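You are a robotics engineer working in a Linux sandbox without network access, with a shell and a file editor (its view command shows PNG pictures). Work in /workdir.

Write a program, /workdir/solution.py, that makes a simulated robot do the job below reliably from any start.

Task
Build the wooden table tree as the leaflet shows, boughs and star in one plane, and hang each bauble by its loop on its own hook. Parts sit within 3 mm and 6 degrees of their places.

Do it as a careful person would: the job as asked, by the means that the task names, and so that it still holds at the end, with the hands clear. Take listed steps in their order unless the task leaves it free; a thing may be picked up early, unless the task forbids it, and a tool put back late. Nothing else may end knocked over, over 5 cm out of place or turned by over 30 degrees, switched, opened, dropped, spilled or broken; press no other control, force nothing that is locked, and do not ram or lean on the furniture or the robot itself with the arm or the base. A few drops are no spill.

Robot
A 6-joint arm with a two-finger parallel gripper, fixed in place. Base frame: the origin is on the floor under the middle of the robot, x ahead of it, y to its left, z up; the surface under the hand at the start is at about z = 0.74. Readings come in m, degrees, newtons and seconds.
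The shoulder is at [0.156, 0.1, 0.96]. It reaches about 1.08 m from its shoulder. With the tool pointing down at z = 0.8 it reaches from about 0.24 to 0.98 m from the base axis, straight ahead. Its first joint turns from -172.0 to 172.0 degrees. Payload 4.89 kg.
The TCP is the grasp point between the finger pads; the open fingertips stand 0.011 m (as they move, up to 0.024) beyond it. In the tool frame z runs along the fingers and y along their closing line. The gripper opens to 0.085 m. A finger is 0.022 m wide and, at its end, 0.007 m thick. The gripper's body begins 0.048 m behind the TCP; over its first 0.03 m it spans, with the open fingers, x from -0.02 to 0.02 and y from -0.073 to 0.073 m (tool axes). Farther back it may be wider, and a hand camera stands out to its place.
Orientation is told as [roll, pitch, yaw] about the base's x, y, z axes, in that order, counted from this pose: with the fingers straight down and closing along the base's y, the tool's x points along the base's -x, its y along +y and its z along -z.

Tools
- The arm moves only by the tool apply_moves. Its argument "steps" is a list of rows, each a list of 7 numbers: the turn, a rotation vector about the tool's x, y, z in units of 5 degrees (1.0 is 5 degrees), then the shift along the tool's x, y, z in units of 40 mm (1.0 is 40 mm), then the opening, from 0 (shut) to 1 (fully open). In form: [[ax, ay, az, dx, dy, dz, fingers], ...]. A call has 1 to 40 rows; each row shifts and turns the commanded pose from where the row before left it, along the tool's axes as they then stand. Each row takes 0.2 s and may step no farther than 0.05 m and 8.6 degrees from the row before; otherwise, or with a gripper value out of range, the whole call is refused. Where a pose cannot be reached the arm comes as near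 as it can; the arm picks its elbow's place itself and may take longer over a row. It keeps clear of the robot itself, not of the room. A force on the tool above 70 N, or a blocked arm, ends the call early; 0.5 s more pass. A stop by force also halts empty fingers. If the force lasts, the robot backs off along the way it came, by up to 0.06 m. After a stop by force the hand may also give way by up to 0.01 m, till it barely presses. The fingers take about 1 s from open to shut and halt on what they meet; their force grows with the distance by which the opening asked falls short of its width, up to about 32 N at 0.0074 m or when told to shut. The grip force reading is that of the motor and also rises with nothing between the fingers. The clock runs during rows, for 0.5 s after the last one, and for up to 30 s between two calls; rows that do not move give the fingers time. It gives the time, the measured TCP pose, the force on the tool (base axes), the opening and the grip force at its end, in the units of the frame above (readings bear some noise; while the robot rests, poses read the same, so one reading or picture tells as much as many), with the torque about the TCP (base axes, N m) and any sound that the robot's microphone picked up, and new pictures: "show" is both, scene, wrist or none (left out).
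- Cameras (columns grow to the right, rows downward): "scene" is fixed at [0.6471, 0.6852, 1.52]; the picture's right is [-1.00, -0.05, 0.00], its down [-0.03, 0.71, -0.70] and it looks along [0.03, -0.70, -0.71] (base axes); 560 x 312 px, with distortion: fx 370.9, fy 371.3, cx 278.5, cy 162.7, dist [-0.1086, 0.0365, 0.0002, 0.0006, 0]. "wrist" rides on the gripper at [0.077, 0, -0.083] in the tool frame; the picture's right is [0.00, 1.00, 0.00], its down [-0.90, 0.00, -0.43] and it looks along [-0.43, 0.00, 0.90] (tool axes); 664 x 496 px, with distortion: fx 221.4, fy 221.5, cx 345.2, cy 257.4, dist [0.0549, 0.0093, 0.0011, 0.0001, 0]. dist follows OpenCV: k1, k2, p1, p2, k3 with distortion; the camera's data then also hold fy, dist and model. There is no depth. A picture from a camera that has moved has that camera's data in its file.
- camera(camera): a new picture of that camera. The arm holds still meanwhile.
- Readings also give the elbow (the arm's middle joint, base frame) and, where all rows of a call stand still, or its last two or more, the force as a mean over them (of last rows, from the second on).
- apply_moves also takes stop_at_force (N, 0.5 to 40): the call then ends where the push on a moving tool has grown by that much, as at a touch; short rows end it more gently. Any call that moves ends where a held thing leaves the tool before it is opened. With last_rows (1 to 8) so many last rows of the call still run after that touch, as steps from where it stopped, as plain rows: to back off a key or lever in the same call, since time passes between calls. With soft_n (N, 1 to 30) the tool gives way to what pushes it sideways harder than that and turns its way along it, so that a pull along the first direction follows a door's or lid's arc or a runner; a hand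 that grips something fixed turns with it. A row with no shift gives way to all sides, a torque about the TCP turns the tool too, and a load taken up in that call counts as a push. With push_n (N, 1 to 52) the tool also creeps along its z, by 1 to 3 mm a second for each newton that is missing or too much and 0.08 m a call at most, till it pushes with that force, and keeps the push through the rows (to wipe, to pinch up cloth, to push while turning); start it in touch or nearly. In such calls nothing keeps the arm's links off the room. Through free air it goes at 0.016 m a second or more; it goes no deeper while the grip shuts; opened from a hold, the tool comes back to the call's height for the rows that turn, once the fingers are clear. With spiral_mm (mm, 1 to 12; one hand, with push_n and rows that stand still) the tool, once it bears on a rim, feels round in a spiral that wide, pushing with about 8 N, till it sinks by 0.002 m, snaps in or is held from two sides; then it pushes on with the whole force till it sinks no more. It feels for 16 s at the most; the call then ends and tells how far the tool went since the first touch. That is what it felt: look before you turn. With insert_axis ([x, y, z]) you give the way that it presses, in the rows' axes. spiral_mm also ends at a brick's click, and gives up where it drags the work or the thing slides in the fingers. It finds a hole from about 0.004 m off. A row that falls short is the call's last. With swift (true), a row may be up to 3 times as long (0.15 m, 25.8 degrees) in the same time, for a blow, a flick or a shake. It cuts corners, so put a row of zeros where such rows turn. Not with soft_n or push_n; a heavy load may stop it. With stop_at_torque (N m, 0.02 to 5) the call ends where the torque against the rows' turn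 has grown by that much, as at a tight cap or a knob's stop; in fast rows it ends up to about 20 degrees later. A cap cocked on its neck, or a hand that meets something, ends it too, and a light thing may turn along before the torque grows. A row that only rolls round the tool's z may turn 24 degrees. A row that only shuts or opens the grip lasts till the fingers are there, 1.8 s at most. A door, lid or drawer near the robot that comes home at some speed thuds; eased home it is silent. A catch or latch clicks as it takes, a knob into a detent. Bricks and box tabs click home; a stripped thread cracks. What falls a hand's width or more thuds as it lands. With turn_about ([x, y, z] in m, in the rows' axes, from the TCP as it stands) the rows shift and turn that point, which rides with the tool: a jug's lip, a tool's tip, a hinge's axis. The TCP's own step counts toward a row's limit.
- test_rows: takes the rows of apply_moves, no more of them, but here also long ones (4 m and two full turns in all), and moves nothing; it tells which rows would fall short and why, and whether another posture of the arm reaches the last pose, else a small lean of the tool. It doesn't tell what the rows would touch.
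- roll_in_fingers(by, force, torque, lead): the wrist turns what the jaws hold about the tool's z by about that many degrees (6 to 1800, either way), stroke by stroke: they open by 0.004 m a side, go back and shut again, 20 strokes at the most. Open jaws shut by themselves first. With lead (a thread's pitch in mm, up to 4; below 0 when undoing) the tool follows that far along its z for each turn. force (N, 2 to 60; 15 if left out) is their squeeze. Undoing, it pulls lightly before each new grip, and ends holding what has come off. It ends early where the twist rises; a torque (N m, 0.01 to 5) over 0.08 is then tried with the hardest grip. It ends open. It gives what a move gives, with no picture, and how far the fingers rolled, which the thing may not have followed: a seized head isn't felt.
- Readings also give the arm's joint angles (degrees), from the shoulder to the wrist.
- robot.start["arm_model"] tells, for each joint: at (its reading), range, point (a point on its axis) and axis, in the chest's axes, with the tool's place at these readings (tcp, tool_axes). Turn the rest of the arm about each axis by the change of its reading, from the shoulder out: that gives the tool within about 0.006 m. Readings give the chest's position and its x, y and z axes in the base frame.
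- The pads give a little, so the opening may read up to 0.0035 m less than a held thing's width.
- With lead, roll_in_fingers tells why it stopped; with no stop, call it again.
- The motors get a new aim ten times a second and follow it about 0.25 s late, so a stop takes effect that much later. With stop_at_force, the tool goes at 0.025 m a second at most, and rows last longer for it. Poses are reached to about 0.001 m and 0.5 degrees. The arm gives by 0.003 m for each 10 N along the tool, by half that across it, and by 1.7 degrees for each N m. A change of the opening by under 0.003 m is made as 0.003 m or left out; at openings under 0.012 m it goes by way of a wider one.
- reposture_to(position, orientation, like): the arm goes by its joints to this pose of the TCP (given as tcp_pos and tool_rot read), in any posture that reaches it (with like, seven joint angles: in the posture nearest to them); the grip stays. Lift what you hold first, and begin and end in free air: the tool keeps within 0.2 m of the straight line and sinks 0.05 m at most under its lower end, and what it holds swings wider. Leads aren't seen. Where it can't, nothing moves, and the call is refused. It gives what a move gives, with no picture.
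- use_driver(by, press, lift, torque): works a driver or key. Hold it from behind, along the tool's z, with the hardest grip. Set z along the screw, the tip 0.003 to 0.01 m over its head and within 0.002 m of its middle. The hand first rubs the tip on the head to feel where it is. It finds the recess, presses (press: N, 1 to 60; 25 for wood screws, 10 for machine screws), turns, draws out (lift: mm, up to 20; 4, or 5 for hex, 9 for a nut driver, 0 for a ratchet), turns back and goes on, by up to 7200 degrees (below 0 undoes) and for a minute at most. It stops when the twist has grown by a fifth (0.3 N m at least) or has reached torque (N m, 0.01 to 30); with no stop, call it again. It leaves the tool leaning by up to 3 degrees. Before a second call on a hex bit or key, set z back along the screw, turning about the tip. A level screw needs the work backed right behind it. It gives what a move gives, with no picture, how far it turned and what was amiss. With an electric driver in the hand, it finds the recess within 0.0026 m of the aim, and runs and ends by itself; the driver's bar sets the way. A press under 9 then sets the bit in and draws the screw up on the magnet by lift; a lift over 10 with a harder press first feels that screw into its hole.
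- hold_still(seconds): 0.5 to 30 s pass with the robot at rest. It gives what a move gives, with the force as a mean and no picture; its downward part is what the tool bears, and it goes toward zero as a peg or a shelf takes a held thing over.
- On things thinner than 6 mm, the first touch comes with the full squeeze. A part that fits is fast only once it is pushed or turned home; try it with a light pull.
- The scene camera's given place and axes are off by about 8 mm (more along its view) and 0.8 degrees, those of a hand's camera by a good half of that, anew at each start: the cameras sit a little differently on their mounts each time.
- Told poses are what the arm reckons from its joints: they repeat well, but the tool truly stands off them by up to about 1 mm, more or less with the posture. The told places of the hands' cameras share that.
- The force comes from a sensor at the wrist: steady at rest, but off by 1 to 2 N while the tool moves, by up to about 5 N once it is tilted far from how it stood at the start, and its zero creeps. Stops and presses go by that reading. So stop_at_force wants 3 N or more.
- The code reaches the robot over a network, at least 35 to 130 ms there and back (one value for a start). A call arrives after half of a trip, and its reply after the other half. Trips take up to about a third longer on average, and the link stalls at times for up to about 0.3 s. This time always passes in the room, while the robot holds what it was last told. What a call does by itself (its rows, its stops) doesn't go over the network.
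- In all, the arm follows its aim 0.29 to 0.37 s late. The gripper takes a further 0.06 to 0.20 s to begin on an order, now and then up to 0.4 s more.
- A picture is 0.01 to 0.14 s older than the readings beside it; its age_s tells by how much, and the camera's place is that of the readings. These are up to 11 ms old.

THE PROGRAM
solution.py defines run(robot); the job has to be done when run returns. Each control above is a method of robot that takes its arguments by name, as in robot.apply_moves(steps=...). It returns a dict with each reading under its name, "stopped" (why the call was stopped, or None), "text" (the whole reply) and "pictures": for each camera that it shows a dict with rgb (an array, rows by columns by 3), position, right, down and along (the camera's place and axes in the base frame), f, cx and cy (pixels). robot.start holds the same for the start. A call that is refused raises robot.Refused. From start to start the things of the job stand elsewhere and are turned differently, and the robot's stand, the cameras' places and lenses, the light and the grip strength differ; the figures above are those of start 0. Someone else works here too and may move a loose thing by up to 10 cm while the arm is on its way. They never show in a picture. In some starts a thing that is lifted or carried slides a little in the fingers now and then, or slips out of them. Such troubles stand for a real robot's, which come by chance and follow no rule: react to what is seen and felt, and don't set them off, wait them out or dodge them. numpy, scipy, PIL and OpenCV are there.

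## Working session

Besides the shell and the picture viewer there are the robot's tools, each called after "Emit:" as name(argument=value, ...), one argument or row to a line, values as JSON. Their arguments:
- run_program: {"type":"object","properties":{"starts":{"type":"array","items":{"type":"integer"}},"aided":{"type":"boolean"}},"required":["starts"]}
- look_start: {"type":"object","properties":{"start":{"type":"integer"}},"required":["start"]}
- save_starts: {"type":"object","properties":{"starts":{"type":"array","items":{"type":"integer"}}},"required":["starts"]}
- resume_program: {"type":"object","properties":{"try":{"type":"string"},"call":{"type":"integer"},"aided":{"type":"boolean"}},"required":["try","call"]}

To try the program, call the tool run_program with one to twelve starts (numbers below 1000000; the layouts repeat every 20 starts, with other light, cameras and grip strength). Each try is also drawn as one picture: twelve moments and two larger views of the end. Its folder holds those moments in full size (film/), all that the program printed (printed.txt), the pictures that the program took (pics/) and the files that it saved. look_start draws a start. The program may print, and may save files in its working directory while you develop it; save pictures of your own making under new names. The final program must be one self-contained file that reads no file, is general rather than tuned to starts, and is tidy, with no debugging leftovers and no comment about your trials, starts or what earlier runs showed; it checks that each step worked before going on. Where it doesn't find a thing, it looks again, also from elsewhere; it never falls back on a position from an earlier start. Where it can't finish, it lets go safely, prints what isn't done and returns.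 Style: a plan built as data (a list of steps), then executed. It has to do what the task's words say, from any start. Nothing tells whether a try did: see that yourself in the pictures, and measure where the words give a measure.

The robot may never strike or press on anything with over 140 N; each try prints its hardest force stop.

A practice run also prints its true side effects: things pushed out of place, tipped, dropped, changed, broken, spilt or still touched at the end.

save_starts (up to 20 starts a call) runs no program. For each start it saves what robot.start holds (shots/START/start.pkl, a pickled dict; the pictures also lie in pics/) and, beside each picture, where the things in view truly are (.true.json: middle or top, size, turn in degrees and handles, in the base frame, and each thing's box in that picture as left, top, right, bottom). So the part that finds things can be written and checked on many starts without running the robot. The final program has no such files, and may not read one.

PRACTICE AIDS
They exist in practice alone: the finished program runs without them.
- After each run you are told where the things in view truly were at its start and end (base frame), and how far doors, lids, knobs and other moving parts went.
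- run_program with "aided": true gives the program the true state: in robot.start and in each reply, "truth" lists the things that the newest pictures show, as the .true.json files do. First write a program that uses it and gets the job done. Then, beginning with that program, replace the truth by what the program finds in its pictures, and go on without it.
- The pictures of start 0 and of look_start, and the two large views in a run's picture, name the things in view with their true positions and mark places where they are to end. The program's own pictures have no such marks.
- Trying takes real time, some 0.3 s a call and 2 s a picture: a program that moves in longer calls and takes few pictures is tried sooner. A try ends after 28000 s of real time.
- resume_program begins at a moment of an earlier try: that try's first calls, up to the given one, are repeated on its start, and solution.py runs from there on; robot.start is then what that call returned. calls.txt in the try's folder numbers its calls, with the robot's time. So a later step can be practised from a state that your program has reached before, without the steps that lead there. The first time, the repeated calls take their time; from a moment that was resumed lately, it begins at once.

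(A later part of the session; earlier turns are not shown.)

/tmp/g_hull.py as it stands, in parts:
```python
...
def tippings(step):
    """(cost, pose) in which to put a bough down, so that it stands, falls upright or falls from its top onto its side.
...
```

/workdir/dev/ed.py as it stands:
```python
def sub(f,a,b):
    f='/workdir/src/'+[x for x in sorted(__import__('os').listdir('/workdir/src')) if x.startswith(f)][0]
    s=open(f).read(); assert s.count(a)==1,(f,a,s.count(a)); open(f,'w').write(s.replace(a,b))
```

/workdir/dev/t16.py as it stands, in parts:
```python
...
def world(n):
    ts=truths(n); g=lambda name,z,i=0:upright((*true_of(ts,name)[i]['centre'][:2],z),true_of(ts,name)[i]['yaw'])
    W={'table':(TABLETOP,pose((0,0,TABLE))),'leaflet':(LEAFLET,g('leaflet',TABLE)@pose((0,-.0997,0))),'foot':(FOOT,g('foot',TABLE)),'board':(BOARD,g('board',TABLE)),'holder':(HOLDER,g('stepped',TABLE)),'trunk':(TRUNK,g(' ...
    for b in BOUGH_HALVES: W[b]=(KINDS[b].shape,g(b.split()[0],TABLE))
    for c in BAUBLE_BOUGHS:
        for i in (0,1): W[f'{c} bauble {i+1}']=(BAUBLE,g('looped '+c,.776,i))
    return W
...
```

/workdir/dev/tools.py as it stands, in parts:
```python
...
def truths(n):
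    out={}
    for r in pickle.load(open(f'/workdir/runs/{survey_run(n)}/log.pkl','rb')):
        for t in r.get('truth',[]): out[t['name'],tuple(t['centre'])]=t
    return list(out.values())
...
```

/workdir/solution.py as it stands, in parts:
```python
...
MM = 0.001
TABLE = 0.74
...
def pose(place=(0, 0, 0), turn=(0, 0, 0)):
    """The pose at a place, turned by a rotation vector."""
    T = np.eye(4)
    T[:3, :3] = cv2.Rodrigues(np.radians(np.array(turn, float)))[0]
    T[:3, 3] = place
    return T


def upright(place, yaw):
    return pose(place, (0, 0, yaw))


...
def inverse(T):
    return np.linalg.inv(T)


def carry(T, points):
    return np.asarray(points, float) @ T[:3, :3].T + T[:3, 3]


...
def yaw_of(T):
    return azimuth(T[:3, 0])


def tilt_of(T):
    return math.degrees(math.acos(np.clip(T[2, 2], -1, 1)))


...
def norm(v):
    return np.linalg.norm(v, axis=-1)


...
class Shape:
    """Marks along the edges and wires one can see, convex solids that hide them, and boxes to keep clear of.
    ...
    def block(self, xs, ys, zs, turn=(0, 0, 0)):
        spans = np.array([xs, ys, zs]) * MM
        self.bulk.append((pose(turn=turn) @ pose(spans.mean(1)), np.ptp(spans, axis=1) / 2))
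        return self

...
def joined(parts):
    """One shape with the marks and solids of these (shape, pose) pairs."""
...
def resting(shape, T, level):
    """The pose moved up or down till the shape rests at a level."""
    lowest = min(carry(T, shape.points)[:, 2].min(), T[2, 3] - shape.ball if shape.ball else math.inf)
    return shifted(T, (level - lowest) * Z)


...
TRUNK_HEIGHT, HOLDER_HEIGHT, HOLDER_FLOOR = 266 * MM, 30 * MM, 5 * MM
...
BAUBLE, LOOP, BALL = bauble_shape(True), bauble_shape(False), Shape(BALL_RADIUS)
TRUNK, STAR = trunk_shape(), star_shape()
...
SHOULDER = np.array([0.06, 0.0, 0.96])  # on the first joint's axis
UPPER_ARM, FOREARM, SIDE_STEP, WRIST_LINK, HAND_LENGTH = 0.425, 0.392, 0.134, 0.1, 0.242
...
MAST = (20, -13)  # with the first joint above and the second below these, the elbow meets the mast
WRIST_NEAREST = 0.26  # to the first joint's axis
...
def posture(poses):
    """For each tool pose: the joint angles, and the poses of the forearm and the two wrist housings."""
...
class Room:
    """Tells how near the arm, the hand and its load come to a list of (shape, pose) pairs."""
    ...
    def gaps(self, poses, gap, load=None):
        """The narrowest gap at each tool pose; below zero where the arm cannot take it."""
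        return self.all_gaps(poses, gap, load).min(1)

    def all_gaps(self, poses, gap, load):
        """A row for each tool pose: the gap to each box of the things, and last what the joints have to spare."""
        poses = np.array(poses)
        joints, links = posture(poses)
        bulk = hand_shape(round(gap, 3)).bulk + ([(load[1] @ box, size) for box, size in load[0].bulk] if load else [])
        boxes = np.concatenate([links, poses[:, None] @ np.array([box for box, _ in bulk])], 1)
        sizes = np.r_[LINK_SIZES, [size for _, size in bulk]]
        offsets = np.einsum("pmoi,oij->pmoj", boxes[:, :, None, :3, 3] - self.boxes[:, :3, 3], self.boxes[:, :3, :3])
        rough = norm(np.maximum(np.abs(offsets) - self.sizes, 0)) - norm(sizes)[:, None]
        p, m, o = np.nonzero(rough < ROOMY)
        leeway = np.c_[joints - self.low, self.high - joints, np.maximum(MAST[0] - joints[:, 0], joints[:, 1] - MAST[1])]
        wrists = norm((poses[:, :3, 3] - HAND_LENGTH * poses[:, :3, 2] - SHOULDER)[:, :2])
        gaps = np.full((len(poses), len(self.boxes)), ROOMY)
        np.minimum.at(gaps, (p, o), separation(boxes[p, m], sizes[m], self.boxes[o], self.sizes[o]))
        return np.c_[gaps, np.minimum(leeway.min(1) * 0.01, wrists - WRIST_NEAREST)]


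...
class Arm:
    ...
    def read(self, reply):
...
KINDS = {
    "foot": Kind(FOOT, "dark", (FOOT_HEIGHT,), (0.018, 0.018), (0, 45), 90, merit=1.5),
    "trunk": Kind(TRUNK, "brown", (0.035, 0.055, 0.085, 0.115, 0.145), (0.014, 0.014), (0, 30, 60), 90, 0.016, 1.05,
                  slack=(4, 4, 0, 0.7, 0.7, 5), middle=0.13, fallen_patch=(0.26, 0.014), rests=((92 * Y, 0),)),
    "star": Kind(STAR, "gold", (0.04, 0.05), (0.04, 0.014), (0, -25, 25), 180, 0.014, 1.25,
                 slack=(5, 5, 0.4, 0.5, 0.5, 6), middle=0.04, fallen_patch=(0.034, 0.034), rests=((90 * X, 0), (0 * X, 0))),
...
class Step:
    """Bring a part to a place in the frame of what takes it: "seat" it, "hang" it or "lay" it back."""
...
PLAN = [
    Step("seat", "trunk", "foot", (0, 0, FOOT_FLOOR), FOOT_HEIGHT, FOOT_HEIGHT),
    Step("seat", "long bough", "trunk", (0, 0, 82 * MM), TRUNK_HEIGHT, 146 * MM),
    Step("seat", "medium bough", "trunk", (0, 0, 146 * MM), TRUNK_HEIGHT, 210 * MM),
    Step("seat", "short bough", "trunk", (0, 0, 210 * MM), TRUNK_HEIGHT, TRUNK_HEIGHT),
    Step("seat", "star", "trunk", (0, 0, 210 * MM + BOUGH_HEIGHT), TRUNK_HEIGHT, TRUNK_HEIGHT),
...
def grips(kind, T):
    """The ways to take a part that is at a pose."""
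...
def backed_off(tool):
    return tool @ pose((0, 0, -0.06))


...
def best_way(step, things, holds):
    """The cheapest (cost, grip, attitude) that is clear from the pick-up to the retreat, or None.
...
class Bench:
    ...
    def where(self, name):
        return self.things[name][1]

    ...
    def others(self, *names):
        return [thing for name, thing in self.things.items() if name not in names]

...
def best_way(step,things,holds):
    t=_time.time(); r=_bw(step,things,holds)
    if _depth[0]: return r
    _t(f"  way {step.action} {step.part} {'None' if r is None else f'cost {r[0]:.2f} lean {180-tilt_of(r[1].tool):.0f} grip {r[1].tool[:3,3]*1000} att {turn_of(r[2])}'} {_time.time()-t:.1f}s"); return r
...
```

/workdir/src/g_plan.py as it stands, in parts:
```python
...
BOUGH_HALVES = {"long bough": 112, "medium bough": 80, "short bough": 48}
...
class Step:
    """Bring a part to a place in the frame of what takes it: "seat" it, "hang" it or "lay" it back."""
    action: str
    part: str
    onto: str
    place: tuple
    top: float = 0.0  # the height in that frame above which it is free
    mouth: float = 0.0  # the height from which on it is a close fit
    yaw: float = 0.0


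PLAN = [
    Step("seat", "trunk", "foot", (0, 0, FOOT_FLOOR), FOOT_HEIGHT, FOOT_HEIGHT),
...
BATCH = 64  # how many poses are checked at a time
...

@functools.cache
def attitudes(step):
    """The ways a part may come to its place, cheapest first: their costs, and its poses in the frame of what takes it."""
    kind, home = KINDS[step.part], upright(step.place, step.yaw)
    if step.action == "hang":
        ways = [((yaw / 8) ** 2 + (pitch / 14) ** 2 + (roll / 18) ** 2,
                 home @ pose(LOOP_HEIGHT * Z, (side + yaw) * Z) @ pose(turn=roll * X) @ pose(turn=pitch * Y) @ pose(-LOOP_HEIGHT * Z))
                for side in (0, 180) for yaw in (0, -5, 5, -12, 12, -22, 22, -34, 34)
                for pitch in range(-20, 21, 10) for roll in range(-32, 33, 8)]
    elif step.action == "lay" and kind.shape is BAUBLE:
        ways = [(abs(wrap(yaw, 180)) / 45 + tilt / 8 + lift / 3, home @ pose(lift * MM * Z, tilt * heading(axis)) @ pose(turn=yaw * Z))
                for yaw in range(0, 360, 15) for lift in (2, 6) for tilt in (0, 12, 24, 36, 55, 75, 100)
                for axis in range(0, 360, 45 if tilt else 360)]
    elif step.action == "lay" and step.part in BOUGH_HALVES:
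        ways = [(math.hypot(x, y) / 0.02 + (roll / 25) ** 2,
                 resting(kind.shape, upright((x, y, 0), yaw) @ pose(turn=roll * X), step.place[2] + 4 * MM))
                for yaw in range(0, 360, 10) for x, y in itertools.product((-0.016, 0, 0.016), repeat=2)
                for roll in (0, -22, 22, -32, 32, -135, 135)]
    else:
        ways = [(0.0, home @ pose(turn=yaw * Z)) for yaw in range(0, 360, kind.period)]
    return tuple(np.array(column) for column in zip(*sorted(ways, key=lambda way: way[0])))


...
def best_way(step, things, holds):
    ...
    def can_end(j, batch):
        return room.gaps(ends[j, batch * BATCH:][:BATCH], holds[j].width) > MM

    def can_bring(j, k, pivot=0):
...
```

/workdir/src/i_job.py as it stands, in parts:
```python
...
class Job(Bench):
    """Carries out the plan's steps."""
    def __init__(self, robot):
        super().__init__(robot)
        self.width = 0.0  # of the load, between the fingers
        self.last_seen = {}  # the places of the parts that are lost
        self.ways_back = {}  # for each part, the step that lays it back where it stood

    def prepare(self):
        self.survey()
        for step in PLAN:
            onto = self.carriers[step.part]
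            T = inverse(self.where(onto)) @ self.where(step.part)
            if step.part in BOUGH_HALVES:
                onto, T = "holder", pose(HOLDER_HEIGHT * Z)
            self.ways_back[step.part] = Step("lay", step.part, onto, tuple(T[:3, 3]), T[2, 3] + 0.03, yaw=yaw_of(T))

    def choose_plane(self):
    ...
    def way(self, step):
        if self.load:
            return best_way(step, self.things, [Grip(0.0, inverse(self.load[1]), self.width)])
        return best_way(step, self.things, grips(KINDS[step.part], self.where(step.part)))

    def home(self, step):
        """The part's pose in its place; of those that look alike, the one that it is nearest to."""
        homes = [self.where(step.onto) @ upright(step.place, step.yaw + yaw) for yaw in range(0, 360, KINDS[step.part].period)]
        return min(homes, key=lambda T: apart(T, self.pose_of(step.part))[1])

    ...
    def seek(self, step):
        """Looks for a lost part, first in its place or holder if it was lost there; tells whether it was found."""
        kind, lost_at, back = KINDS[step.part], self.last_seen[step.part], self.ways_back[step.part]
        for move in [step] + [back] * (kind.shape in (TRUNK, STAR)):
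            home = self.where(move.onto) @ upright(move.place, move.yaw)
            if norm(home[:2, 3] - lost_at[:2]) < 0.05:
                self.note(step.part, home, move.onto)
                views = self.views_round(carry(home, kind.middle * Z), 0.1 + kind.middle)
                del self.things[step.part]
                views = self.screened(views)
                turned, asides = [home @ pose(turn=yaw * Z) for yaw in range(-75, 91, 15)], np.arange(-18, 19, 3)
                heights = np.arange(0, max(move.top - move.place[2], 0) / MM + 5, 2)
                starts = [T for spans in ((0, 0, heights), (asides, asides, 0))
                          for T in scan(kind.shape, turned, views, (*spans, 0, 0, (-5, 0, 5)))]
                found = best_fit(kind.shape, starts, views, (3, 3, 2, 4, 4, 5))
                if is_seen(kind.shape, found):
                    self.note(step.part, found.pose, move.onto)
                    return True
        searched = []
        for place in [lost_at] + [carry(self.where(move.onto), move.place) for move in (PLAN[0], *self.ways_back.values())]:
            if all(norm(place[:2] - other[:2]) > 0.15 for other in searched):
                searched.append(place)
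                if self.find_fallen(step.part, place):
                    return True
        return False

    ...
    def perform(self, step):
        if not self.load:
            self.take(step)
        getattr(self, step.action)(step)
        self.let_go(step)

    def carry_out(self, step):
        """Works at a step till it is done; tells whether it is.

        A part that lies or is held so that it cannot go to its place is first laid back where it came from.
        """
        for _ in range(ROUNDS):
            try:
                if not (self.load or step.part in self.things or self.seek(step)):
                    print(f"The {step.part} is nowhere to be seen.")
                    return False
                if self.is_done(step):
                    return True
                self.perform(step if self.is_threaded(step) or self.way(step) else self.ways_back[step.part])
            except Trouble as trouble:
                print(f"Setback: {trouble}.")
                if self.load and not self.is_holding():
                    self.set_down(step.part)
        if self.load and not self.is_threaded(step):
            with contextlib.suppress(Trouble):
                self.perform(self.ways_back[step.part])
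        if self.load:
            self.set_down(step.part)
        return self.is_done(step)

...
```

```bash
cd /workdir; cat src/c_vision.py src/d_calibration.py src/d_finding.py
```

```text
# ---------------------------------------------------------------- pictures, and fitting shapes to them

GAMMA = 2.2


class View:
    """A picture with its camera; mount is the correction to the camera's told pose."""

    def __init__(self, picture, mount=None, tool=None, gap=None):
        self.image = picture["rgb"].astype(np.float32)
        self.light = (self.image / 255) ** GAMMA
        self.size = np.array(self.image.shape[1::-1])
        u, _, vt = np.linalg.svd(np.array([picture[axis] for axis in ("right", "down", "along")], float).T)
        self.told = pose(picture["position"])
        self.told[:3, :3] = u @ vt
        self.camera = self.told if mount is None else self.told @ mount
        self.focal = np.array([picture["f"], picture.get("fy", picture["f"])], float)
        self.middle = np.array([picture["cx"], picture["cy"]], float)
        self.lens = np.array(picture.get("dist", np.zeros(5)), float)
        self.tool = tool
        self.blockers = [] if tool is None else [(hand_shape(round(gap, 3)), tool)]

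    @property
    def eye(self):
        return self.camera[:3, 3]

    def edges(self):
        """For each pixel the squared colour slopes, from which the slope in any direction follows."""
        down, right = np.gradient(cv2.GaussianBlur(self.image, (0, 0), 0.7), axis=(0, 1))
        return cv2.GaussianBlur(np.dstack([(right * right).sum(2), (right * down).sum(2), (down * down).sum(2)]), (0, 0), 0.8)

    def behind(self, *blockers):
        """This view with more (shape, pose) pairs in the way."""
        view = copy.copy(self)
        view.blockers = self.blockers + list(blockers)
        return view

    def from_tool(self):
        """This view in the tool frame."""
        view, back = copy.copy(self), inverse(self.tool)
        view.camera, view.blockers = back @ self.camera, [(shape, back @ T) for shape, T in self.blockers]
        return view

    def foreseen(self, tool, gap):
        """A view that tells what would be in sight with the hand at another pose and opening."""
        view = copy.copy(self)
        view.camera, view.tool = tool @ inverse(self.tool) @ self.camera, tool
        view.blockers = [(hand_shape(round(gap, 3)), tool)]
        return view

    def project(self, points):
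        q = (np.asarray(points, float) - self.eye) @ self.camera[:3, :3]
        x, y = np.moveaxis(np.clip(q[..., :2] / np.maximum(q[..., 2:], 1e-6), -2, 2), -1, 0)
        k1, k2, p1, p2, k3 = self.lens
        r = x * x + y * y
        gain = 1 + r * (k1 + r * (k2 + r * k3))
        bent = [x * gain + 2 * p1 * x * y + p2 * (r + 2 * x * x), y * gain + p1 * (r + 2 * y * y) + 2 * p2 * x * y]
        return np.stack(bent, -1) * self.focal + self.middle

    def rays(self, pixels):
        matrix = np.array([[self.focal[0], 0, self.middle[0]], [0, self.focal[1], self.middle[1]], [0, 0, 1]])
        flat = cv2.undistortPointsIter(np.asarray(pixels, float).reshape(-1, 1, 2), matrix, self.lens,
                                       None, None, (3, 30, 1e-7)).reshape(-1, 2)
        return unit(np.c_[flat, np.ones(len(flat))] @ self.camera[:3, :3].T)

    def at_height(self, pixels, z):
        rays = self.rays(pixels)
        return self.eye + rays * ((z - self.eye[2]) / np.minimum(rays[:, 2], -1e-3))[:, None]

    def frames(self, points, border=4):
        pixels = self.project(points)
        ahead = (np.asarray(points) - self.eye) @ self.camera[:3, 2] > 0.01
        return ahead & np.all((pixels >= border) & (pixels <= self.size - 1 - border), -1)

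    def sees(self, points, border=4):
        seen = self.frames(points, border)
        for shape, T in self.blockers:
            back = inverse(T)
            seen[seen] = ~shape.hides(carry(back, points[seen]), carry(back, self.eye))
        return seen

    def colours(self, pixels, image=None, how=cv2.INTER_CUBIC):
        """The colours at an array of pixels, rows by columns by 2."""
        grid = np.clip(pixels, -10, 5000).astype(np.float32)
        return cv2.remap(self.image if image is None else image, grid[..., 0], grid[..., 1], how,
                         borderMode=cv2.BORDER_REPLICATE)


def marks_in_sight(view, shape, T):
    """The shape's marks that the view shows clear of each other: indices, pixels, normals and weights."""
    points = carry(T, shape.points)
    index = np.flatnonzero(view.sees(points) & ~shape.hides(shape.points, carry(inverse(T), view.eye)))
    pixels = view.project(points[index])
    along = view.project(points[index] + shape.tangents[index] @ T[:3, :3].T * MM) - pixels
    normals = unit(along[:, ::-1] * (1, -1))
    keep = norm(along) > 0.15
    if len(index) > 1:
        i, j = cKDTree(pixels).query_pairs(5.0, output_type="ndarray").T
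        gap = np.abs(np.sum((pixels[i] - pixels[j]) * normals[i], 1))
        crowded = ((shape.lines[index[i]] != shape.lines[index[j]]) & (gap > 0.6) & (gap < 2.6)
                   & (np.abs(np.sum(normals[i] * normals[j], 1)) > 0.9))
        keep[i[crowded]] = keep[j[crowded]] = False
    return index[keep], pixels[keep], normals[keep], np.minimum(norm(along)[keep], 1.0)


def contrast(view, image, pixels, normals, widths, offsets):
    """At these offsets across each mark: the size of the colour step, or how a wire of that half width stands out."""
    spots = pixels[:, None] + offsets[..., None] * normals[:, None]
    along = normals[:, None, ::-1] * (1, -1)

    def band(across):
        centre = spots + across[:, None, None] * normals[:, None]
        return sum(view.colours(centre + k * along, image) for k in (-1, 0, 1)) / 3

    wire = widths > 0
    half = np.where(wire, widths + 1.3, 0.6)
    left, right = band(-half), band(half)
    size = norm(right - left)
    if wire.any():
        core = (band(widths * 0.5) + band(-widths * 0.5)) / 2
        size[wire] = np.sqrt(np.maximum(np.sum((core - left) * (core - right), 2), 0))[wire]
    return size


def find_edges(view, pixels, normals, widths, reach):
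    """The offset and strength of the likeliest edge near each mark.

    It is placed in linear light, because there the lens's blur does not shift it to the dark side.
    """
    offsets = np.arange(-reach - 0.5, reach + 0.51, 0.5)
    size = contrast(view, view.image, pixels, normals, widths, offsets[None])
    middle = size[:, 1:-1]
    peaks = (middle >= size[:, :-2]) & (middle >= size[:, 2:])
    merit = peaks * np.sqrt(middle) * np.exp(-0.5 * (offsets[1:-1] / reach) ** 2)
    rows, best = np.arange(len(pixels)), merit.argmax(1) + 1
    near = offsets[best, None] + np.arange(-3, 4) * 0.5
    linear = contrast(view, view.light, pixels, normals, widths, near)
    top = linear[:, 1:-1].argmax(1) + 1
    a, b, c = (linear[rows, top + k] for k in (-1, 0, 1))
    fine = np.clip(0.5 * (a - c) / np.minimum(a - 2 * b + c, -1e-9), -1, 1)
    return near[rows, top] + 0.5 * fine, np.where(merit.max(1) > 0, size[rows, best], 0)


@dataclasses.dataclass
class Fit:
    """A fitted pose, and the share of marks that the pictures bear out."""
    pose: np.ndarray
    support: float = 0.0


def matches(view, shape, T, reach):
    """Marks of the shape, where the view shows them, the normals there, weights, and whether each is distinct."""
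    shape = shape.seen_from(carry(inverse(T), view.eye))
    index, pixels, normals, weights = marks_in_sight(view, shape, T)
    if len(index) == 0:
        return None
    widths = shape.radii[index] * view.focal[0] / norm(carry(T, shape.points[index]) - view.eye)
    offsets, strength = find_edges(view, pixels, normals, widths, reach)
    trust = weights * strength ** 2 / (strength ** 2 + 12.0 ** 2) * np.where(widths > 0, 0.3, 1.0)
    return (shape.points[index], pixels + offsets[:, None] * normals, normals, trust,
            weights * shape.says(index), strength > 5)


def fit(shape, T, views, slack, reaches=(6, 4, 3, 2, 2), about=None):
    """Moves a pose till the shape's marks lie on the pictures' edges.

    slack tells how far it may be off: mm along and degrees about the axes of a frame, by default the shape's own.
    """
    slack = np.array(slack, float)
    free = np.flatnonzero(slack)
    frame = T if about is None else about
    local = inverse(frame) @ T

    def moved(x):
        step = np.zeros(6)
        step[free] = x
        return frame @ pose(step[:3] * MM, step[3:]) @ local

    def misses(x):
        now = moved(x)
        return np.concatenate([np.sum((view.project(carry(now, m[0])) - m[1]) * m[2], 1) for view, m in found])

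    x = np.zeros(len(free))
    for reach in reaches:
        found = [(view, m) for view in views if (m := matches(view, shape, moved(x), reach))]
        if sum(len(m[0]) for _, m in found) < 8:
            return Fit(T)
        trust, weights, distinct = (np.concatenate([m[k] for _, m in found]) for k in (3, 4, 5))
        miss = misses(x)
        slopes = np.stack([(misses(x + 0.01 * e) - miss) / 0.01 for e in np.eye(len(free))], 1)
        step = np.zeros(len(free))
        for scale in np.geomspace(reach * 0.6, reach * 0.25, 6):
            weight = trust / (1 + ((miss + slopes @ step) / scale) ** 2) ** 2
            stiffness = slopes.T @ (slopes * weight[:, None]) + np.diag(slack[free] ** -2.0)
            step = -np.linalg.solve(stiffness, slopes.T @ (weight * miss) + x / slack[free] ** 2)
        x = x + step
    return Fit(moved(x), np.average(distinct & (np.abs(misses(x)) < 0.8), weights=weights))


def best_fit(shape, starts, *arguments, merit=lambda found: found.support, **options):
    return max((fit(shape, T, *arguments, **options) for T in starts), key=merit)


def scan(shape, starts, views, spans, about=None, count=8):
    """From grids of poses round the starts, those where the marks lie best on edges; spans is ordered as a fit's slack."""
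    grid = np.stack(np.meshgrid(*(np.atleast_1d(span) for span in spans), indexing="ij"), -1)
    steps = np.tile(np.eye(4), (grid[..., 0].size, 1, 1))
    steps[:, :3, :3] = Rotation.from_rotvec(grid.reshape(-1, 6)[:, 3:], degrees=True).as_matrix()
    steps[:, :3, 3] = grid.reshape(-1, 6)[:, :3] * MM
    peaks = []
    for T in starts:
        frame = T if about is None else about
        poses, scores = frame @ steps @ inverse(frame) @ T, np.zeros(len(steps))
        for view in views:
            outline = shape.seen_from(carry(inverse(T), view.eye))
            index, _, normals, weights = (column[::2] for column in marks_in_sight(view, outline, T))
            if len(index):
                points = (poses[:, :3, :3] @ outline.points[index].T + poses[:, :3, 3:]).swapaxes(1, 2)
                tensor = view.colours(view.project(points), view.edges, cv2.INTER_LINEAR)
                x, y = normals.T
                slope = np.sqrt(np.abs(np.sum(tensor * np.c_[x * x, 2 * x * y, y * y], 2)))
                scores += (slope / (slope + 5) - 0.35) @ (weights * outline.says(index))
        tops = scores >= maximum_filter(scores.reshape(grid.shape[:-1]), 3).ravel()
        peaks += zip(scores[tops], poses[tops])
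    return [T for _, T in heapq.nlargest(count, peaks, key=lambda peak: peak[0])]


# ---------------------------------------------------------------- how the hand camera sits on its mount

def features(view):
    grey = cv2.cvtColor(view.image.astype(np.uint8), cv2.COLOR_RGB2GRAY)
    spots, marks = cv2.SIFT_create(contrastThreshold=0.02, enable_precise_upscale=True).detectAndCompute(grey, None)
    if len(spots) < 2:
        return np.zeros((0, 3)), marks
    rays = view.rays([spot.pt for spot in spots])
    keep = (np.array([spot.size for spot in spots]) < 9) & view.sees(view.eye + 0.5 * rays)
    return rays[keep] @ view.camera[:3, :3], marks[keep]


def calibrate(views):
    """The mount under which rays to the same spot from different views meet, and those spots."""
    found, pairs, rays = [features(view) for view in views], [], []
    for (i, (rays_i, marks_i)), (j, (rays_j, marks_j)) in itertools.combinations(enumerate(found), 2):
        if min(len(rays_i), len(rays_j)) > 1 and norm(views[i].eye - views[j].eye) > 0.03:
            for best, second in cv2.BFMatcher().knnMatch(marks_i, marks_j, k=2):
                if best.distance < 0.7 * second.distance:
                    pairs.append((i, j))
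                    rays.append((rays_i[best.queryIdx], rays_j[best.trainIdx]))
    if len(pairs) < 50:
        raise Trouble("the pictures have too little in common to check the camera")
    pairs, rays, told = np.array(pairs), np.array(rays), np.array([view.told for view in views])

    def sights(x):
        cameras = (told @ pose(x[:3] * MM, x[3:]))[pairs]
        return cameras[:, :, :3, 3], np.einsum("nkij,nkj->nki", cameras[:, :, :3, :3], rays)

    def misses(x):
        eyes, ways = sights(x)
        normals = np.cross(unit(eyes[:, 1] - eyes[:, 0])[:, None], ways)
        miss = np.sum(normals[:, 0] * ways[:, 1], 1) / norm(normals.reshape(-1, 6))
        return np.r_[miss * views[0].focal[0], x / (40, 40, 40, 4, 4, 4)]

    x = np.zeros(6)
    for scale in (2.0, 0.6, 0.3):
        solved = least_squares(misses, x, loss="cauchy", f_scale=scale)
        x = solved.x
    eyes, ways = sights(x)
    across = np.cross(ways[:, 0], ways[:, 1])
    depth = np.sum(np.cross(eyes[:, 1] - eyes[:, 0], ways[:, 1]) * across, 1) / norm(across) ** 2
    sound = (np.abs(solved.fun[:-6]) < 0.6) & (depth > 0) & (norm(across) > 0.1)
    return pose(x[:3] * MM, x[3:]), (eyes[:, 0] + depth[:, None] * ways[:, 0])[sound]


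# ---------------------------------------------------------------- finding things on the table

CELL = 3 * MM


def background(values, most):
    """What is usual round each pixel, for values from 0 to the most."""
    return cv2.medianBlur(np.clip(values * 255 / most, 1, 255).astype(np.uint8), 61) * (most / 255)


def likeness(view, colour):
    """How much each pixel has of a colour, from 0 to 1."""
    red, green, blue = np.moveaxis(cv2.GaussianBlur(view.image, (0, 0), 0.8), 2, 0)
    total = red + green + blue + 30
    if colour == "dark":
        measure = (0.9 - total / background(total, 1020)) / 0.4
    elif colour == "brown":
        warmth, shade = (red - green) / total, np.clip((1.1 - total / background(total, 1020)) / 0.25, 0, 1)
        measure = np.minimum((warmth - background(warmth, 0.32)) / 0.04, 1) * shade * (red < 2.2 * green)
    elif colour == "silver":
        measure = (blue / total - background(blue / total, 0.64)) / 0.05 * (blue < red + 10) * (green < red + 10)
    else:
        measure = {"green": (green - red + 0.02 * total) / 0.08, "red": (red - 1.8 * green) / 0.15,
                   "blue": (blue - red + 0.04 * total) / 0.12,
                   "gold": np.minimum(green - 1.8 * blue, 3 * green - 1.5 * red) / 0.1}[colour] / total
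    return np.clip(measure, 0, 1).astype(np.float32)


def in_sight(view, height):
    """For each pixel, whether nothing known stands between the camera and this height."""
    pixels = np.stack(np.meshgrid(*(np.arange(2, side, 4) for side in view.size)), 2)
    clear = view.sees(view.at_height(pixels, height), border=0).reshape(pixels.shape[:2])
    return cv2.resize(cv2.erode(clear.astype(np.float32), np.ones((3, 3))), tuple(view.size))


def stencil(length, width, yaw):
    """Weighs what lies in a rectangle against what lies round it."""
    steps = np.arange(-round(length / 2 / CELL) - 6, round(length / 2 / CELL) + 7) * CELL
    along, across = np.moveaxis(np.abs(carry(upright((0, 0, 0), -yaw), np.dstack(np.meshgrid(steps, steps, [0])))), 2, 0)[:2]
    inside = (along <= length / 2) & (across <= width / 2)
    beyond = np.maximum(along - length / 2, across - width / 2)
    around = (beyond > 4 * MM) & (beyond < 15 * MM)
    kernel = inside / inside.sum() - around / around.sum()
    if length > 3 * width:
        ends = around & (across <= width / 2)
        kernel -= 0.5 * ends / ends.sum()
    return kernel.astype(np.float32)


def spots(views, colour, heights, length, width, around, reach):
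    """Where the views agree on a patch of this colour and size at these heights: (score, x, y, yaw), best first."""
    steps = np.arange(-reach, reach, CELL)
    x, y = np.meshgrid(around[0] + steps, around[1] + steps)
    total, count = np.zeros(x.shape, np.float32), np.zeros(x.shape, np.float32)
    for view in views:
        picture = np.dstack([likeness(view, colour), in_sight(view, min(heights))])
        for height in heights:
            points = np.dstack([x, y, np.full(x.shape, height)])
            like, clear = np.moveaxis(view.colours(view.project(points), picture, cv2.INTER_LINEAR), 2, 0)
            weight = clear * view.frames(points) / len(heights)
            total += like * weight
            count += weight
    plan = total / (count + 0.2)
    yaws = np.arange(0, 180, 6) if length > 1.5 * width else [0]
    scores = np.array([cv2.filter2D(plan, -1, stencil(length, width, yaw)) for yaw in yaws])
    best = scores.max(0)
    peaks = np.argwhere((best >= cv2.dilate(best, np.ones((11, 11), np.uint8))) & (best > 0.08))
    return sorted(((best[i, j], x[i, j], y[i, j], yaws[scores[:, i, j].argmax()]) for i, j in peaks), reverse=True)


@dataclasses.dataclass(frozen=True)
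class Kind:
    """A sort of part. It shows its colour at some heights over its origin, in a patch of some length and width."""
    shape: Shape
    colour: str
    heights: tuple
    patch: tuple
    turns: tuple = (0,)  # the yaws to try beside the patch's own
    period: int = 180  # the turn after which it looks the same
    width: float = 0.0  # between the fingers
    merit: float = 1.35  # what colour and edges must add up to
    slack: tuple = (5, 5, 0.3, 0, 0, 5)  # how far off it may stand once it has been found
    middle: float = 0.0  # the height of its middle over its origin
    fallen_patch: tuple = ()
    rests: tuple = ()  # how it may lie after a fall, a long patch along x: a tilt, and a spin about its own z


def find(kind, views, around, reach, level, tries=5, sure=True):
    """The likeliest thing of a kind that stands at this level near a place, or None; sure tells if the camera is checked."""
    best, best_merit = None, kind.merit
    patches = spots(views, kind.colour, level + np.array(kind.heights), *kind.patch, around, reach)
    for score, x, y, yaw in patches[:tries]:
        for turn in kind.turns:
            found = fit(kind.shape, upright((x, y, level), yaw + turn), views, (8, 8, 0 if sure else 6, 0, 0, 15))
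            if found.support + score > best_merit:
                best, best_merit = found.pose, found.support + score
    return best


def sightings(kind, views, levels, around, reach):
    """Where a fallen thing of a kind may lie, best first: poses on the surface under it, with x along its patch."""
    found = [(score, upright((x, y, level), yaw)) for level in levels
             for score, x, y, yaw in spots(views, kind.colour, [level + 0.015], *kind.fallen_patch, around, reach)]
    distinct = []
    for score, T in sorted(found, key=lambda sighting: -sighting[0]):
        if score > 0.2 and all(apart(T, other)[0] > 0.05 for other in distinct):
            distinct.append(T)
    return distinct


def fit_fallen(kind, views, spot):
    """How a thing of a kind lies at a spot where it has been sighted."""
    shape, middle = kind.shape, shifted(spot, 0.015 * Z)
    yaws = (0, 180) if kind.fallen_patch[0] > 1.5 * kind.fallen_patch[1] else range(0, 360, 12)
    starts = [resting(shape, middle @ pose(turn=yaw * Z) @ pose(turn=tilt) @ pose(-kind.middle * Z, spin * Z), spot[2, 3])
              for yaw in yaws for tilt, spin in kind.rests]
    along = 12 + 0.2 * kind.fallen_patch[0] / MM
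    spans = (np.arange(-along, along, 4), np.arange(-6, 7, 2), np.arange(-3, 16, 3), 0, np.arange(-10, 11, 5), (-4, 0, 4))
    if shape.ball:
        ball = best_fit(BALL, scan(BALL, [middle], views, (*[np.arange(-12, 13, 2)] * 3, 0, 0, 0)), views, (3, 3, 3, 0, 0, 0)).pose
        starts, spans, middle = [shifted(T, (ball - T)[:3, 3]) for T in starts], np.zeros(6), ball
    return best_fit(shape, scan(shape, starts, views, spans, middle, 24), views, (2, 2, 2, 10, 10, 10), (4, 3, 2, 2), middle)


def find_leaflet(points, foot):
    """The middle of the leaflet's front edge, from spots in space of which most are print on it."""
    points = points[(np.abs(points[:, 2] - TABLE - 0.14) < 0.13) & (norm(points[:, :2] - foot[:2]) < 0.6)]
    setback = (points[:, 2] - TABLE) * math.tan(math.radians(LEAFLET_LEAN))
    most, best = 30, None
    for yaw in range(360):
        ahead = points @ heading(yaw + 90) - setback
        near = np.abs(ahead[:, None] - ahead[::max(1, len(ahead) // 40)]) < 0.004
        if near.size and near.sum(0).max() > most:
            on = near[:, near.sum(0).argmax()]
            ends = np.percentile(points[on] @ heading(yaw), (1, 99))
            most, best = on.sum(), upright(ends.mean() * heading(yaw) + ahead[on].mean() * heading(yaw + 90) + TABLE * Z, yaw)
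    return best


def find_board(views, around, reach):
    """The board under which the coloured things stand as they are packed; the star is at its +y end."""
    seen = {colour: np.array(spots(views, colour, [TABLE + height], size, size, around, reach)[:10]).reshape(-1, 4)
            for colour, height, size in (("red", 0.036, 0.022), ("blue", 0.036, 0.022), ("gold", 0.07, 0.02))}
    slots = [(seen[colour], np.array([x, y, 0.0])) for colour, x, y in PACKING if colour in seen and len(seen[colour])]
    best, best_merit = None, 1.5
    for (seen_a, a), (seen_b, b) in itertools.combinations(slots, 2):
        for p, q in itertools.product(seen_a[:, 1:3], seen_b[:, 1:3]):
            if abs(norm(q - p) - norm(b - a)) < 0.008:
                board = upright((*p, TABLE), azimuth(q - p) - azimuth(b - a)) @ pose(-a)
                merit = sum(np.max(them[:, 0] * np.exp(-(norm(them[:, 1:3] - carry(board, slot)[:2]) / 0.01) ** 2))
                            for them, slot in slots)
                if merit > best_merit:
                    best, best_merit = board, merit
    return None if best is None else fit(BOARD, best, views, (4, 4, 0, 0, 0, 3)).pose
```

```bash
cd /workdir; cat > dev/t59.py <<'E'
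exec(open('/workdir/dev/t16.py').read().split("if __name__")[0])
rng=np.random.default_rng(10+int(sys.argv[1]))
def clutter(n):
    out=[]
    for t in truths(n):
        if not any(w in t['name'] for w in ('tree','bough','looped','dimpled','holder')):
            s=np.array(t['size'])*500; out.append((Shape().block((-s[0],s[0]),(-s[1],s[1]),(-s[2],s[2])),upright(t['centre'],t['yaw'])))
    return out
for n in range(int(sys.argv[1]),20,2):
  W0=world(n); out=f'{n:2d}'; C=clutter(n)
  W=dict(W0); W['trunk']=(TRUNK,W['foot'][1]@pose(PLAN[0].place,rng.choice([0,90])*Z))
  for s in PLAN[1:4]:
    k=KINDS[s.part]; T0=W[s.part][1]; back=Step('lay',s.part,'holder',(0,0,.03),.06); out+=' |'
    for side in (-90,90):
        t=time.time()
        T=resting(k.shape,T0@upright((0,rng.uniform(-.02,.02),0),rng.uniform(-15,15))@pose(turn=side*X),TABLE)
        w=best_way(back,dict(W,**{s.part:(k.shape,T)}),grips(k,T))
        if w is None: out+=f" none "; continue
        A=W['holder'][1]@w[2]; U=upright((*A[:2,3],TABLE+.03),yaw_of(A))
        w2=best_way(s,dict(W,**{s.part:(k.shape,U)}),grips(k,U))
        g=Room(C).all_gaps([T@w[1].tool,A@w[1].tool,backed_off(A@w[1].tool)],.04,None)[:,:-1].min() if C else .03
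        out+=f" {w[0]:.0f}/r{tilt_of(A):.0f}/{'None' if w2 is None else round(w2[0])}{'' if g>.01 else f'/G{g*1000:.0f}'}/{time.time()-t:.0f}s"
    W[s.part]=(k.shape,W['trunk'][1]@pose(s.place))
  print(out,flush=True)
E
cat src/*.py > solution.py; (python3 dev/t59.py 0 > /tmp/o0 2>&1 & python3 dev/t59.py 1 > /tmp/o1 2>&1; wait); sort -n /tmp/o0 /tmp/o1
```

```text
 0 | 30/r135/None/11s 31/r135/4/9s | 30/r135/None/9s 30/r135/None/10s | 30/r135/3/8s 33/r135/3/6s
 1 | 2/r32/1/1s 2/r32/1/1s | 29/r135/0/17s 29/r135/1/13s | 29/r135/0/15s 31/r135/0/12s
 2 | 2/r32/1/1s 2/r32/2/1s | 2/r32/3/1s 2/r32/3/1s | 2/r32/2/1s 2/r32/2/1s
 3 | 4/r32/7/2s 4/r32/7/2s | 2/r32/3/2s 3/r32/3/1s | 29/r135/None/21s 31/r135/None/14s
 4 | 2/r32/3/1s 2/r32/3/1s | 2/r32/2/1s 2/r32/3/2s | 3/r32/4/1s 3/r32/0/0s
 5 | 2/r32/1/1s 2/r32/2/1s | 2/r32/1/1s 2/r32/2/1s | 3/r32/0/0s 2/r32/4/1s
 6 | 2/r32/2/1s 2/r32/2/1s | 2/r32/4/1s 2/r32/4/1s | 29/r135/2/15s 29/r135/4/13s
 7 | 2/r32/4/2s 2/r32/4/1s | 2/r32/4/1s 2/r32/4/1s | 4/r32/0/0s 34/r135/0/2s
 8 | none  none  | none  none  | none  none 
 9 | 2/r32/1/1s none  | 3/r32/1/1s 2/r32/1/1s | 2/r32/4/1s 2/r32/4/1s
10 | 4/r32/3/2s 2/r32/3/1s | 2/r32/2/1s 2/r32/2/1s | 3/r32/0/0s 3/r32/0/0s
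11 | 2/r32/6/2s 2/r32/6/2s | 2/r32/5/2s none  | 2/r32/1/0s 2/r32/1/0s
12 | 2/r32/6/2s 2/r32/6/2s | 5/r32/1/4s 5/r32/1/4s | 5/r32/0/4s 5/r32/0/3s
13 | 2/r32/4/1s 2/r32/4/1s | 2/r32/3/1s 3/r32/4/2s | 3/r32/0/0s 3/r32/1/1s
14 | 2/r32/2/1s 2/r32/2/1s | 2/r32/2/1s 2/r32/2/1s | 3/r32/0/1s 2/r32/0/0s
15 | 2/r32/1/1s 2/r32/3/1s | 2/r32/2/1s 2/r32/2/1s | 30/r135/0/4s 3/r32/0/0s
16 | 3/r32/None/2s 6/r32/4/1s | 2/r32/None/1s 3/r32/3/1s | 3/r32/None/2s 4/r32/3/1s
17 | 2/r32/1/1s 2/r32/1/1s | 2/r32/1/0s 2/r32/0/0s | 2/r32/1/0s 2/r32/3/1s
18 | 2/r32/1/1s 2/r32/1/1s | 2/r32/0/1s 2/r32/0/0s | 2/r32/2/1s 2/r32/2/1s
19 | 2/r32/1/1s 2/r32/1/1s | 2/r32/1/0s 2/r32/0/1s | 2/r32/0/0s 2/r32/0/0s
```

```bash
cd /workdir; cp src/g_plan.py /tmp/g_holder.py; cp src/i_job.py /tmp/i_holder.py; python3 - <<'E'
exec(open('dev/ed.py').read())
sub('g_','''    yaw: float = 0.0

''','''    yaw: float = 0.0
    ground: tuple = ()  # the corners of the ground that the job's things take up, in that frame

''')
sub('g_','''@functools.cache
def attitudes(step):''','''def tippings(step):
    """(cost, pose) in which to put a bough down, so that it stands, falls upright or falls from its top onto its side.

    Only the ground between the job's things is known to be free for the bough's ends and for the leaning hand.
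    """
    kind, edges = KINDS[step.part], ConvexHull(step.ground).equations
    asides = np.arange(-4, 5) * (0.03 if step.onto == "table" else 0.004)
    moves = np.array([upright((x, y, 0), yaw) for x in asides for y in asides for yaw in range(0, 360, 15)])
    places, ways = upright(step.place, step.yaw) @ moves, []
    for roll in (0, -32, 32, -135, 135):
        ends = [(-kind.patch[0] / 2, 0, 0, 1), (kind.patch[0] / 2, 0, 0, 1), (0, np.sign(roll) * 0.12, 0, 1)]
        strays = np.max(edges @ places[:, [0, 1, 3]] @ np.transpose(ends), (1, 2), initial=0)
        costs = (roll / 30) ** 2 + norm(moves[:, :3, 3]) / 0.1 + (strays / 0.02) ** 2
        ways += zip(costs[strays < 0.08], places[strays < 0.08] @ resting(kind.shape, pose(turn=roll * X), 5 * MM))
    return ways


@functools.cache
def attitudes(step):''')
sub('g_','''        ways = [(math.hypot(x, y) / 0.02 + (roll / 25) ** 2,
                 resting(kind.shape, upright((x, y, 0), yaw) @ pose(turn=roll * X), step.place[2] + 4 * MM))
                for yaw in range(0, 360, 10) for x, y in itertools.product((-0.016, 0, 0.016), repeat=2)
                for roll in (0, -22, 22, -32, 32, -135, 135)]
''','''        ways = tippings(step)
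''')
sub('i_','''        self.ways_back = {}  # for each part, the step that lays it back where it stood
''','''        self.ways_back = []  # steps that lay each part back where it stood, or a bough on top of the trunk's holder
''')
sub('i_','''        for step in PLAN:
            onto = self.carriers[step.part]
            T = inverse(self.where(onto)) @ self.where(step.part)
            if step.part in BOUGH_HALVES:
                onto, T = "holder", pose(HOLDER_HEIGHT * Z)
            self.ways_back[step.part] = Step("lay", step.part, onto, tuple(T[:3, 3]), T[2, 3] + 0.03, yaw=yaw_of(T))
''','''        spread = joined(self.others()).points
        corners = spread[ConvexHull(spread[:, :2]).vertices]
        places = [(part, self.carriers[part], self.where(part)) for part in (step.part for step in PLAN)]
        places += [(part, "holder", self.where("holder") @ pose(HOLDER_HEIGHT * Z)) for part in BOUGH_HALVES]
        for part, onto, T in places:
            back = inverse(self.where(onto))
            x, y, z = carry(back, T[:3, 3])
            ground = tuple(map(tuple, carry(back, corners)[:, :2]))
            self.ways_back.append(Step("lay", part, onto, (x, y, z), z + 0.03, yaw=yaw_of(back @ T), ground=ground))
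''')
sub('i_','''    def home(self, step):''','''    def way_back(self, part):
        return min((step for step in self.ways_back if step.part == part), key=lambda step: (self.way(step) or [math.inf])[0])

    def home(self, step):''')
sub('i_','''        kind, lost_at, back = KINDS[step.part], self.last_seen[step.part], self.ways_back[step.part]
        for move in [step] + [back] * (kind.shape in (TRUNK, STAR)):
''','''        kind, lost_at = KINDS[step.part], self.last_seen[step.part]
        for move in [step] + [back for back in self.ways_back if back.part == step.part and kind.shape is not BAUBLE]:
''')
sub('i_','*self.ways_back.values())]','*self.ways_back)]')
sub('i_','else self.ways_back[step.part])','else self.way_back(step.part))')
sub('i_','self.perform(self.ways_back[step.part])','self.perform(self.way_back(step.part))')
E
cat > dev/t59.py <<'E'
exec(open('/workdir/dev/t16.py').read().split("if __name__")[0])
rng=np.random.default_rng(10+int(sys.argv[1]))
def clutter(n):
    out=[]
    for t in truths(n):
        if not any(w in t['name'] for w in ('tree','bough','looped','dimpled','holder')):
            s=np.array(t['size'])*500; out.append((Shape().block((-s[0],s[0]),(-s[1],s[1]),(-s[2],s[2])),upright(t['centre'],t['yaw'])))
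    return out
for n in range(int(sys.argv[1]),20,2):
  W0=world(n); out=f'{n:2d}'; C=clutter(n)
  J=Job.__new__(Job); J.things=dict(W0); J.carriers=collections.defaultdict(lambda:'table'); J.ways_back=[]; J.load=None; J.survey=lambda:0; J.prepare()
  W=dict(W0); W['trunk']=(TRUNK,W['foot'][1]@pose(PLAN[0].place,rng.choice([0,90])*Z))
  for s in PLAN[1:4]:
    k=KINDS[s.part]; T0=W[s.part][1]; out+=' |'
    for side in (-90,90):
        t=time.time()
        T=resting(k.shape,T0@upright((0,rng.uniform(-.02,.02),0),rng.uniform(-15,15))@pose(turn=side*X),TABLE)
        J.things=dict(W,**{s.part:(k.shape,T)}); back=J.way_back(s.part); t=time.time()-t; w=J.way(back)
        if w is None: out+=f" none "; continue
        A=W[back.onto][1]@w[2]; U=upright((*A[:2,3],TABLE+back.place[2]),yaw_of(A))
        w2=best_way(s,dict(W,**{s.part:(k.shape,U)}),grips(k,U))
        g=Room(C).all_gaps([A@w[1].tool,backed_off(A@w[1].tool)],.04,(k.shape,inverse(w[1].tool)))[:,:-1].min() if C else .03
        out+=f" {back.onto[0]}{w[0]:.0f}/r{tilt_of(A):.0f}/{'None' if w2 is None else round(w2[0])}{'' if g>.01 else f'/G{g*1000:.0f}'}/{t:.0f}s"
    W[s.part]=(k.shape,W['trunk'][1]@pose(s.place))
  print(out,flush=True)
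E
cat src/*.py > solution.py; (python3 dev/t59.py 0 > /tmp/o0 2>&1 & python3 dev/t59.py 1 > /tmp/o1 2>&1; wait); sort -n /tmp/o0 /tmp/o1
```

```text
Still running in the background as job /tmp/bash_jobs.1000/8b9f7039c5b9 (pid 10231).
```

```bash
sleep 60; sort -n /tmp/o0 /tmp/o1
```

```text
 0 | t5/r32/1/29s t14/r32/2/39s | t1/r32/3/24s t1/r32/3/30s | t2/r32/0/38s t22/r135/0/46s
 1 | h5/r32/1/8s h5/r32/1/11s | t1/r32/4/58s t1/r32/4/45s | t1/r32/3/51s t3/r32/2/42s
 2 | h1/r32/1/15s h1/r32/1/16s | t1/r32/1/3s t1/r32/1/2s | h1/r32/0/2s h1/r32/0/2s
 3 | h3/r32/5/1s h3/r32/5/1s | t2/r32/0/19s t2/r32/0/19s | t1/r32/0/67s t3/r32/0/46s
 4 | h3/r32/1/5s h4/r32/1/5s | t2/r32/0/3s t1/r32/0/3s | t2/r32/0/5s t2/r32/0/2s
 5 | h1/r32/1/7s h1/r32/1/8s | h1/r32/1/2s t1/r32/1/2s | t2/r32/0/2s h1/r32/None/2s
 6 | h1/r32/2/19s h1/r32/2/20s | t1/r32/2/9s t2/r32/2/13s | t1/r32/0/48s t1/r32/0/45s
 7 | h2/r32/1/3s h2/r32/1/2s | t1/r32/0/2s t1/r32/0/2s | h3/r32/0/25s h10/r32/0/10s
 9 | h1/r32/1/17s none  | t2/r32/0/6s t1/r32/0/5s | h1/r32/4/3s h1/r32/4/2s
11 | h1/r32/6/23s h1/r32/6/24s | h1/r32/5/2s none  | t1/r32/0/1s t1/r32/0/2s
13 | h2/r32/2/18s h2/r32/2/35s | h1/r32/2/2s t2/r32/0/4s | t2/r32/0/2s t2/r32/0/4s
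```

```bash
cd /workdir; kill -- -10231; python3 - <<'E'
exec(open('dev/ed.py').read())
sub('g_','''        return room.gaps(ends[j, batch * BATCH:][:BATCH], holds[j].width) > MM
''','''        poses = ends[j, batch * BATCH:][:BATCH]
        clear = (poses[:, 2, 2] < 0) & (room.leeway(poses) > MM)
        if clear.any():
            clear[clear] = room.gaps(poses[clear], holds[j].width) > MM
        return clear
''')
sub('e_','''    def all_gaps(self, poses, gap, load):
        """A row for each tool pose: the gap to each box of the things, and last what the joints have to spare."""
        poses = np.array(poses)
        joints, links = posture(poses)
''','''    def leeway(self, poses):
        """What the joints have to spare at each tool pose, counting a degree as a gap of 0.01."""
        joints, _ = posture(poses)
        angles = np.c_[joints - self.low, self.high - joints, np.maximum(MAST[0] - joints[:, 0], joints[:, 1] - MAST[1])]
        wrists = norm((poses[:, :3, 3] - HAND_LENGTH * poses[:, :3, 2] - SHOULDER)[:, :2])
        return np.minimum(angles.min(1) * 0.01, wrists - WRIST_NEAREST)

    def all_gaps(self, poses, gap, load):
        """A row for each tool pose: the gap to each box of the things, and last the joints' leeway."""
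        poses = np.array(poses)
        _, links = posture(poses)
''')
sub('e_','''        leeway = np.c_[joints - self.low, self.high - joints, np.maximum(MAST[0] - joints[:, 0], joints[:, 1] - MAST[1])]
        wrists = norm((poses[:, :3, 3] - HAND_LENGTH * poses[:, :3, 2] - SHOULDER)[:, :2])
''','')
sub('e_','''np.c_[gaps, np.minimum(leeway.min(1) * 0.01, wrists - WRIST_NEAREST)]''','np.c_[gaps, self.leeway(poses)]')
E
cat src/*.py > solution.py; (timeout 550 python3 dev/t59.py 0 > /tmp/o0 2>&1 & timeout 550 python3 dev/t59.py 1 > /tmp/o1 2>&1; wait); sort -n /tmp/o0 /tmp/o1
```

```text
 0 | t5/r32/1/8s t14/r32/2/11s | t1/r32/3/7s t1/r32/3/8s | t2/r32/0/10s t22/r135/0/15s
 1 | h5/r32/1/3s h5/r32/1/4s | t1/r32/4/16s t1/r32/4/13s | t1/r32/3/12s t3/r32/2/10s
 2 | h1/r32/1/7s h1/r32/1/5s | t1/r32/1/1s t1/r32/1/1s | h1/r32/0/1s h1/r32/0/1s
 3 | h3/r32/5/1s h3/r32/5/0s | t2/r32/0/7s t2/r32/0/6s | t1/r32/0/18s t3/r32/0/11s
 4 | h3/r32/1/2s h4/r32/1/2s | t2/r32/0/1s t1/r32/0/1s | t2/r32/0/1s t2/r32/0/1s
 5 | h1/r32/1/2s h1/r32/1/2s | h1/r32/1/1s t1/r32/1/1s | t2/r32/0/1s h1/r32/None/1s
 6 | h1/r32/2/7s h1/r32/2/6s | t1/r32/2/2s t2/r32/2/3s | t1/r32/0/14s t1/r32/0/13s
 7 | h2/r32/1/1s h2/r32/1/1s | t1/r32/0/1s t1/r32/0/1s | h3/r32/0/12s h10/r32/0/3s
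 8 | t5/r32/1/19s t5/r32/1/21s | t2/r32/2/19s t2/r32/2/17s | t2/r32/0/11s t2/r32/0/16s
 9 | h1/r32/1/5s none  | t2/r32/0/1s t1/r32/0/1s | h1/r32/4/1s h1/r32/4/1s
10 | h2/r32/3/1s h1/r32/3/1s | h1/r32/2/1s h1/r32/2/1s | t2/r32/0/1s t2/r32/4/1s
11 | h1/r32/6/7s h1/r32/6/8s | h1/r32/5/1s none  | t1/r32/0/0s t1/r32/0/0s
12 | h2/r32/3/7s h2/r32/3/6s | t2/r32/3/11s t2/r32/3/11s | t2/r32/0/13s t2/r32/0/12s
13 | h2/r32/2/6s h2/r32/2/13s | h1/r32/2/1s t2/r32/0/1s | t2/r32/0/1s t2/r32/0/1s
14 | h1/r32/1/1s h1/r32/1/0s | h1/r32/1/0s h1/r32/1/0s | t2/r32/0/1s t1/r32/0/1s
15 | h1/r32/2/11s h1/r32/2/11s | t1/r32/0/1s t1/r32/0/1s | t2/r32/None/3s t2/r32/None/0s
16 | h2/r32/5/3s h5/r32/4/3s | h1/r32/None/1s t2/r32/2/1s | h2/r32/None/1s t2/r32/0/1s
17 | h1/r32/1/6s h1/r32/1/7s | t1/r32/1/1s t1/r32/1/0s | t1/r32/0/1s t1/r32/0/1s
18 | h1/r32/1/2s h1/r32/1/2s | h1/r32/0/1s h1/r32/0/1s | h1/r32/2/1s h1/r32/2/1s
19 | h1/r32/1/1s h1/r32/1/1s | h1/r32/1/0s t1/r32/0/0s | h1/r32/0/1s t1/r32/0/0s
```

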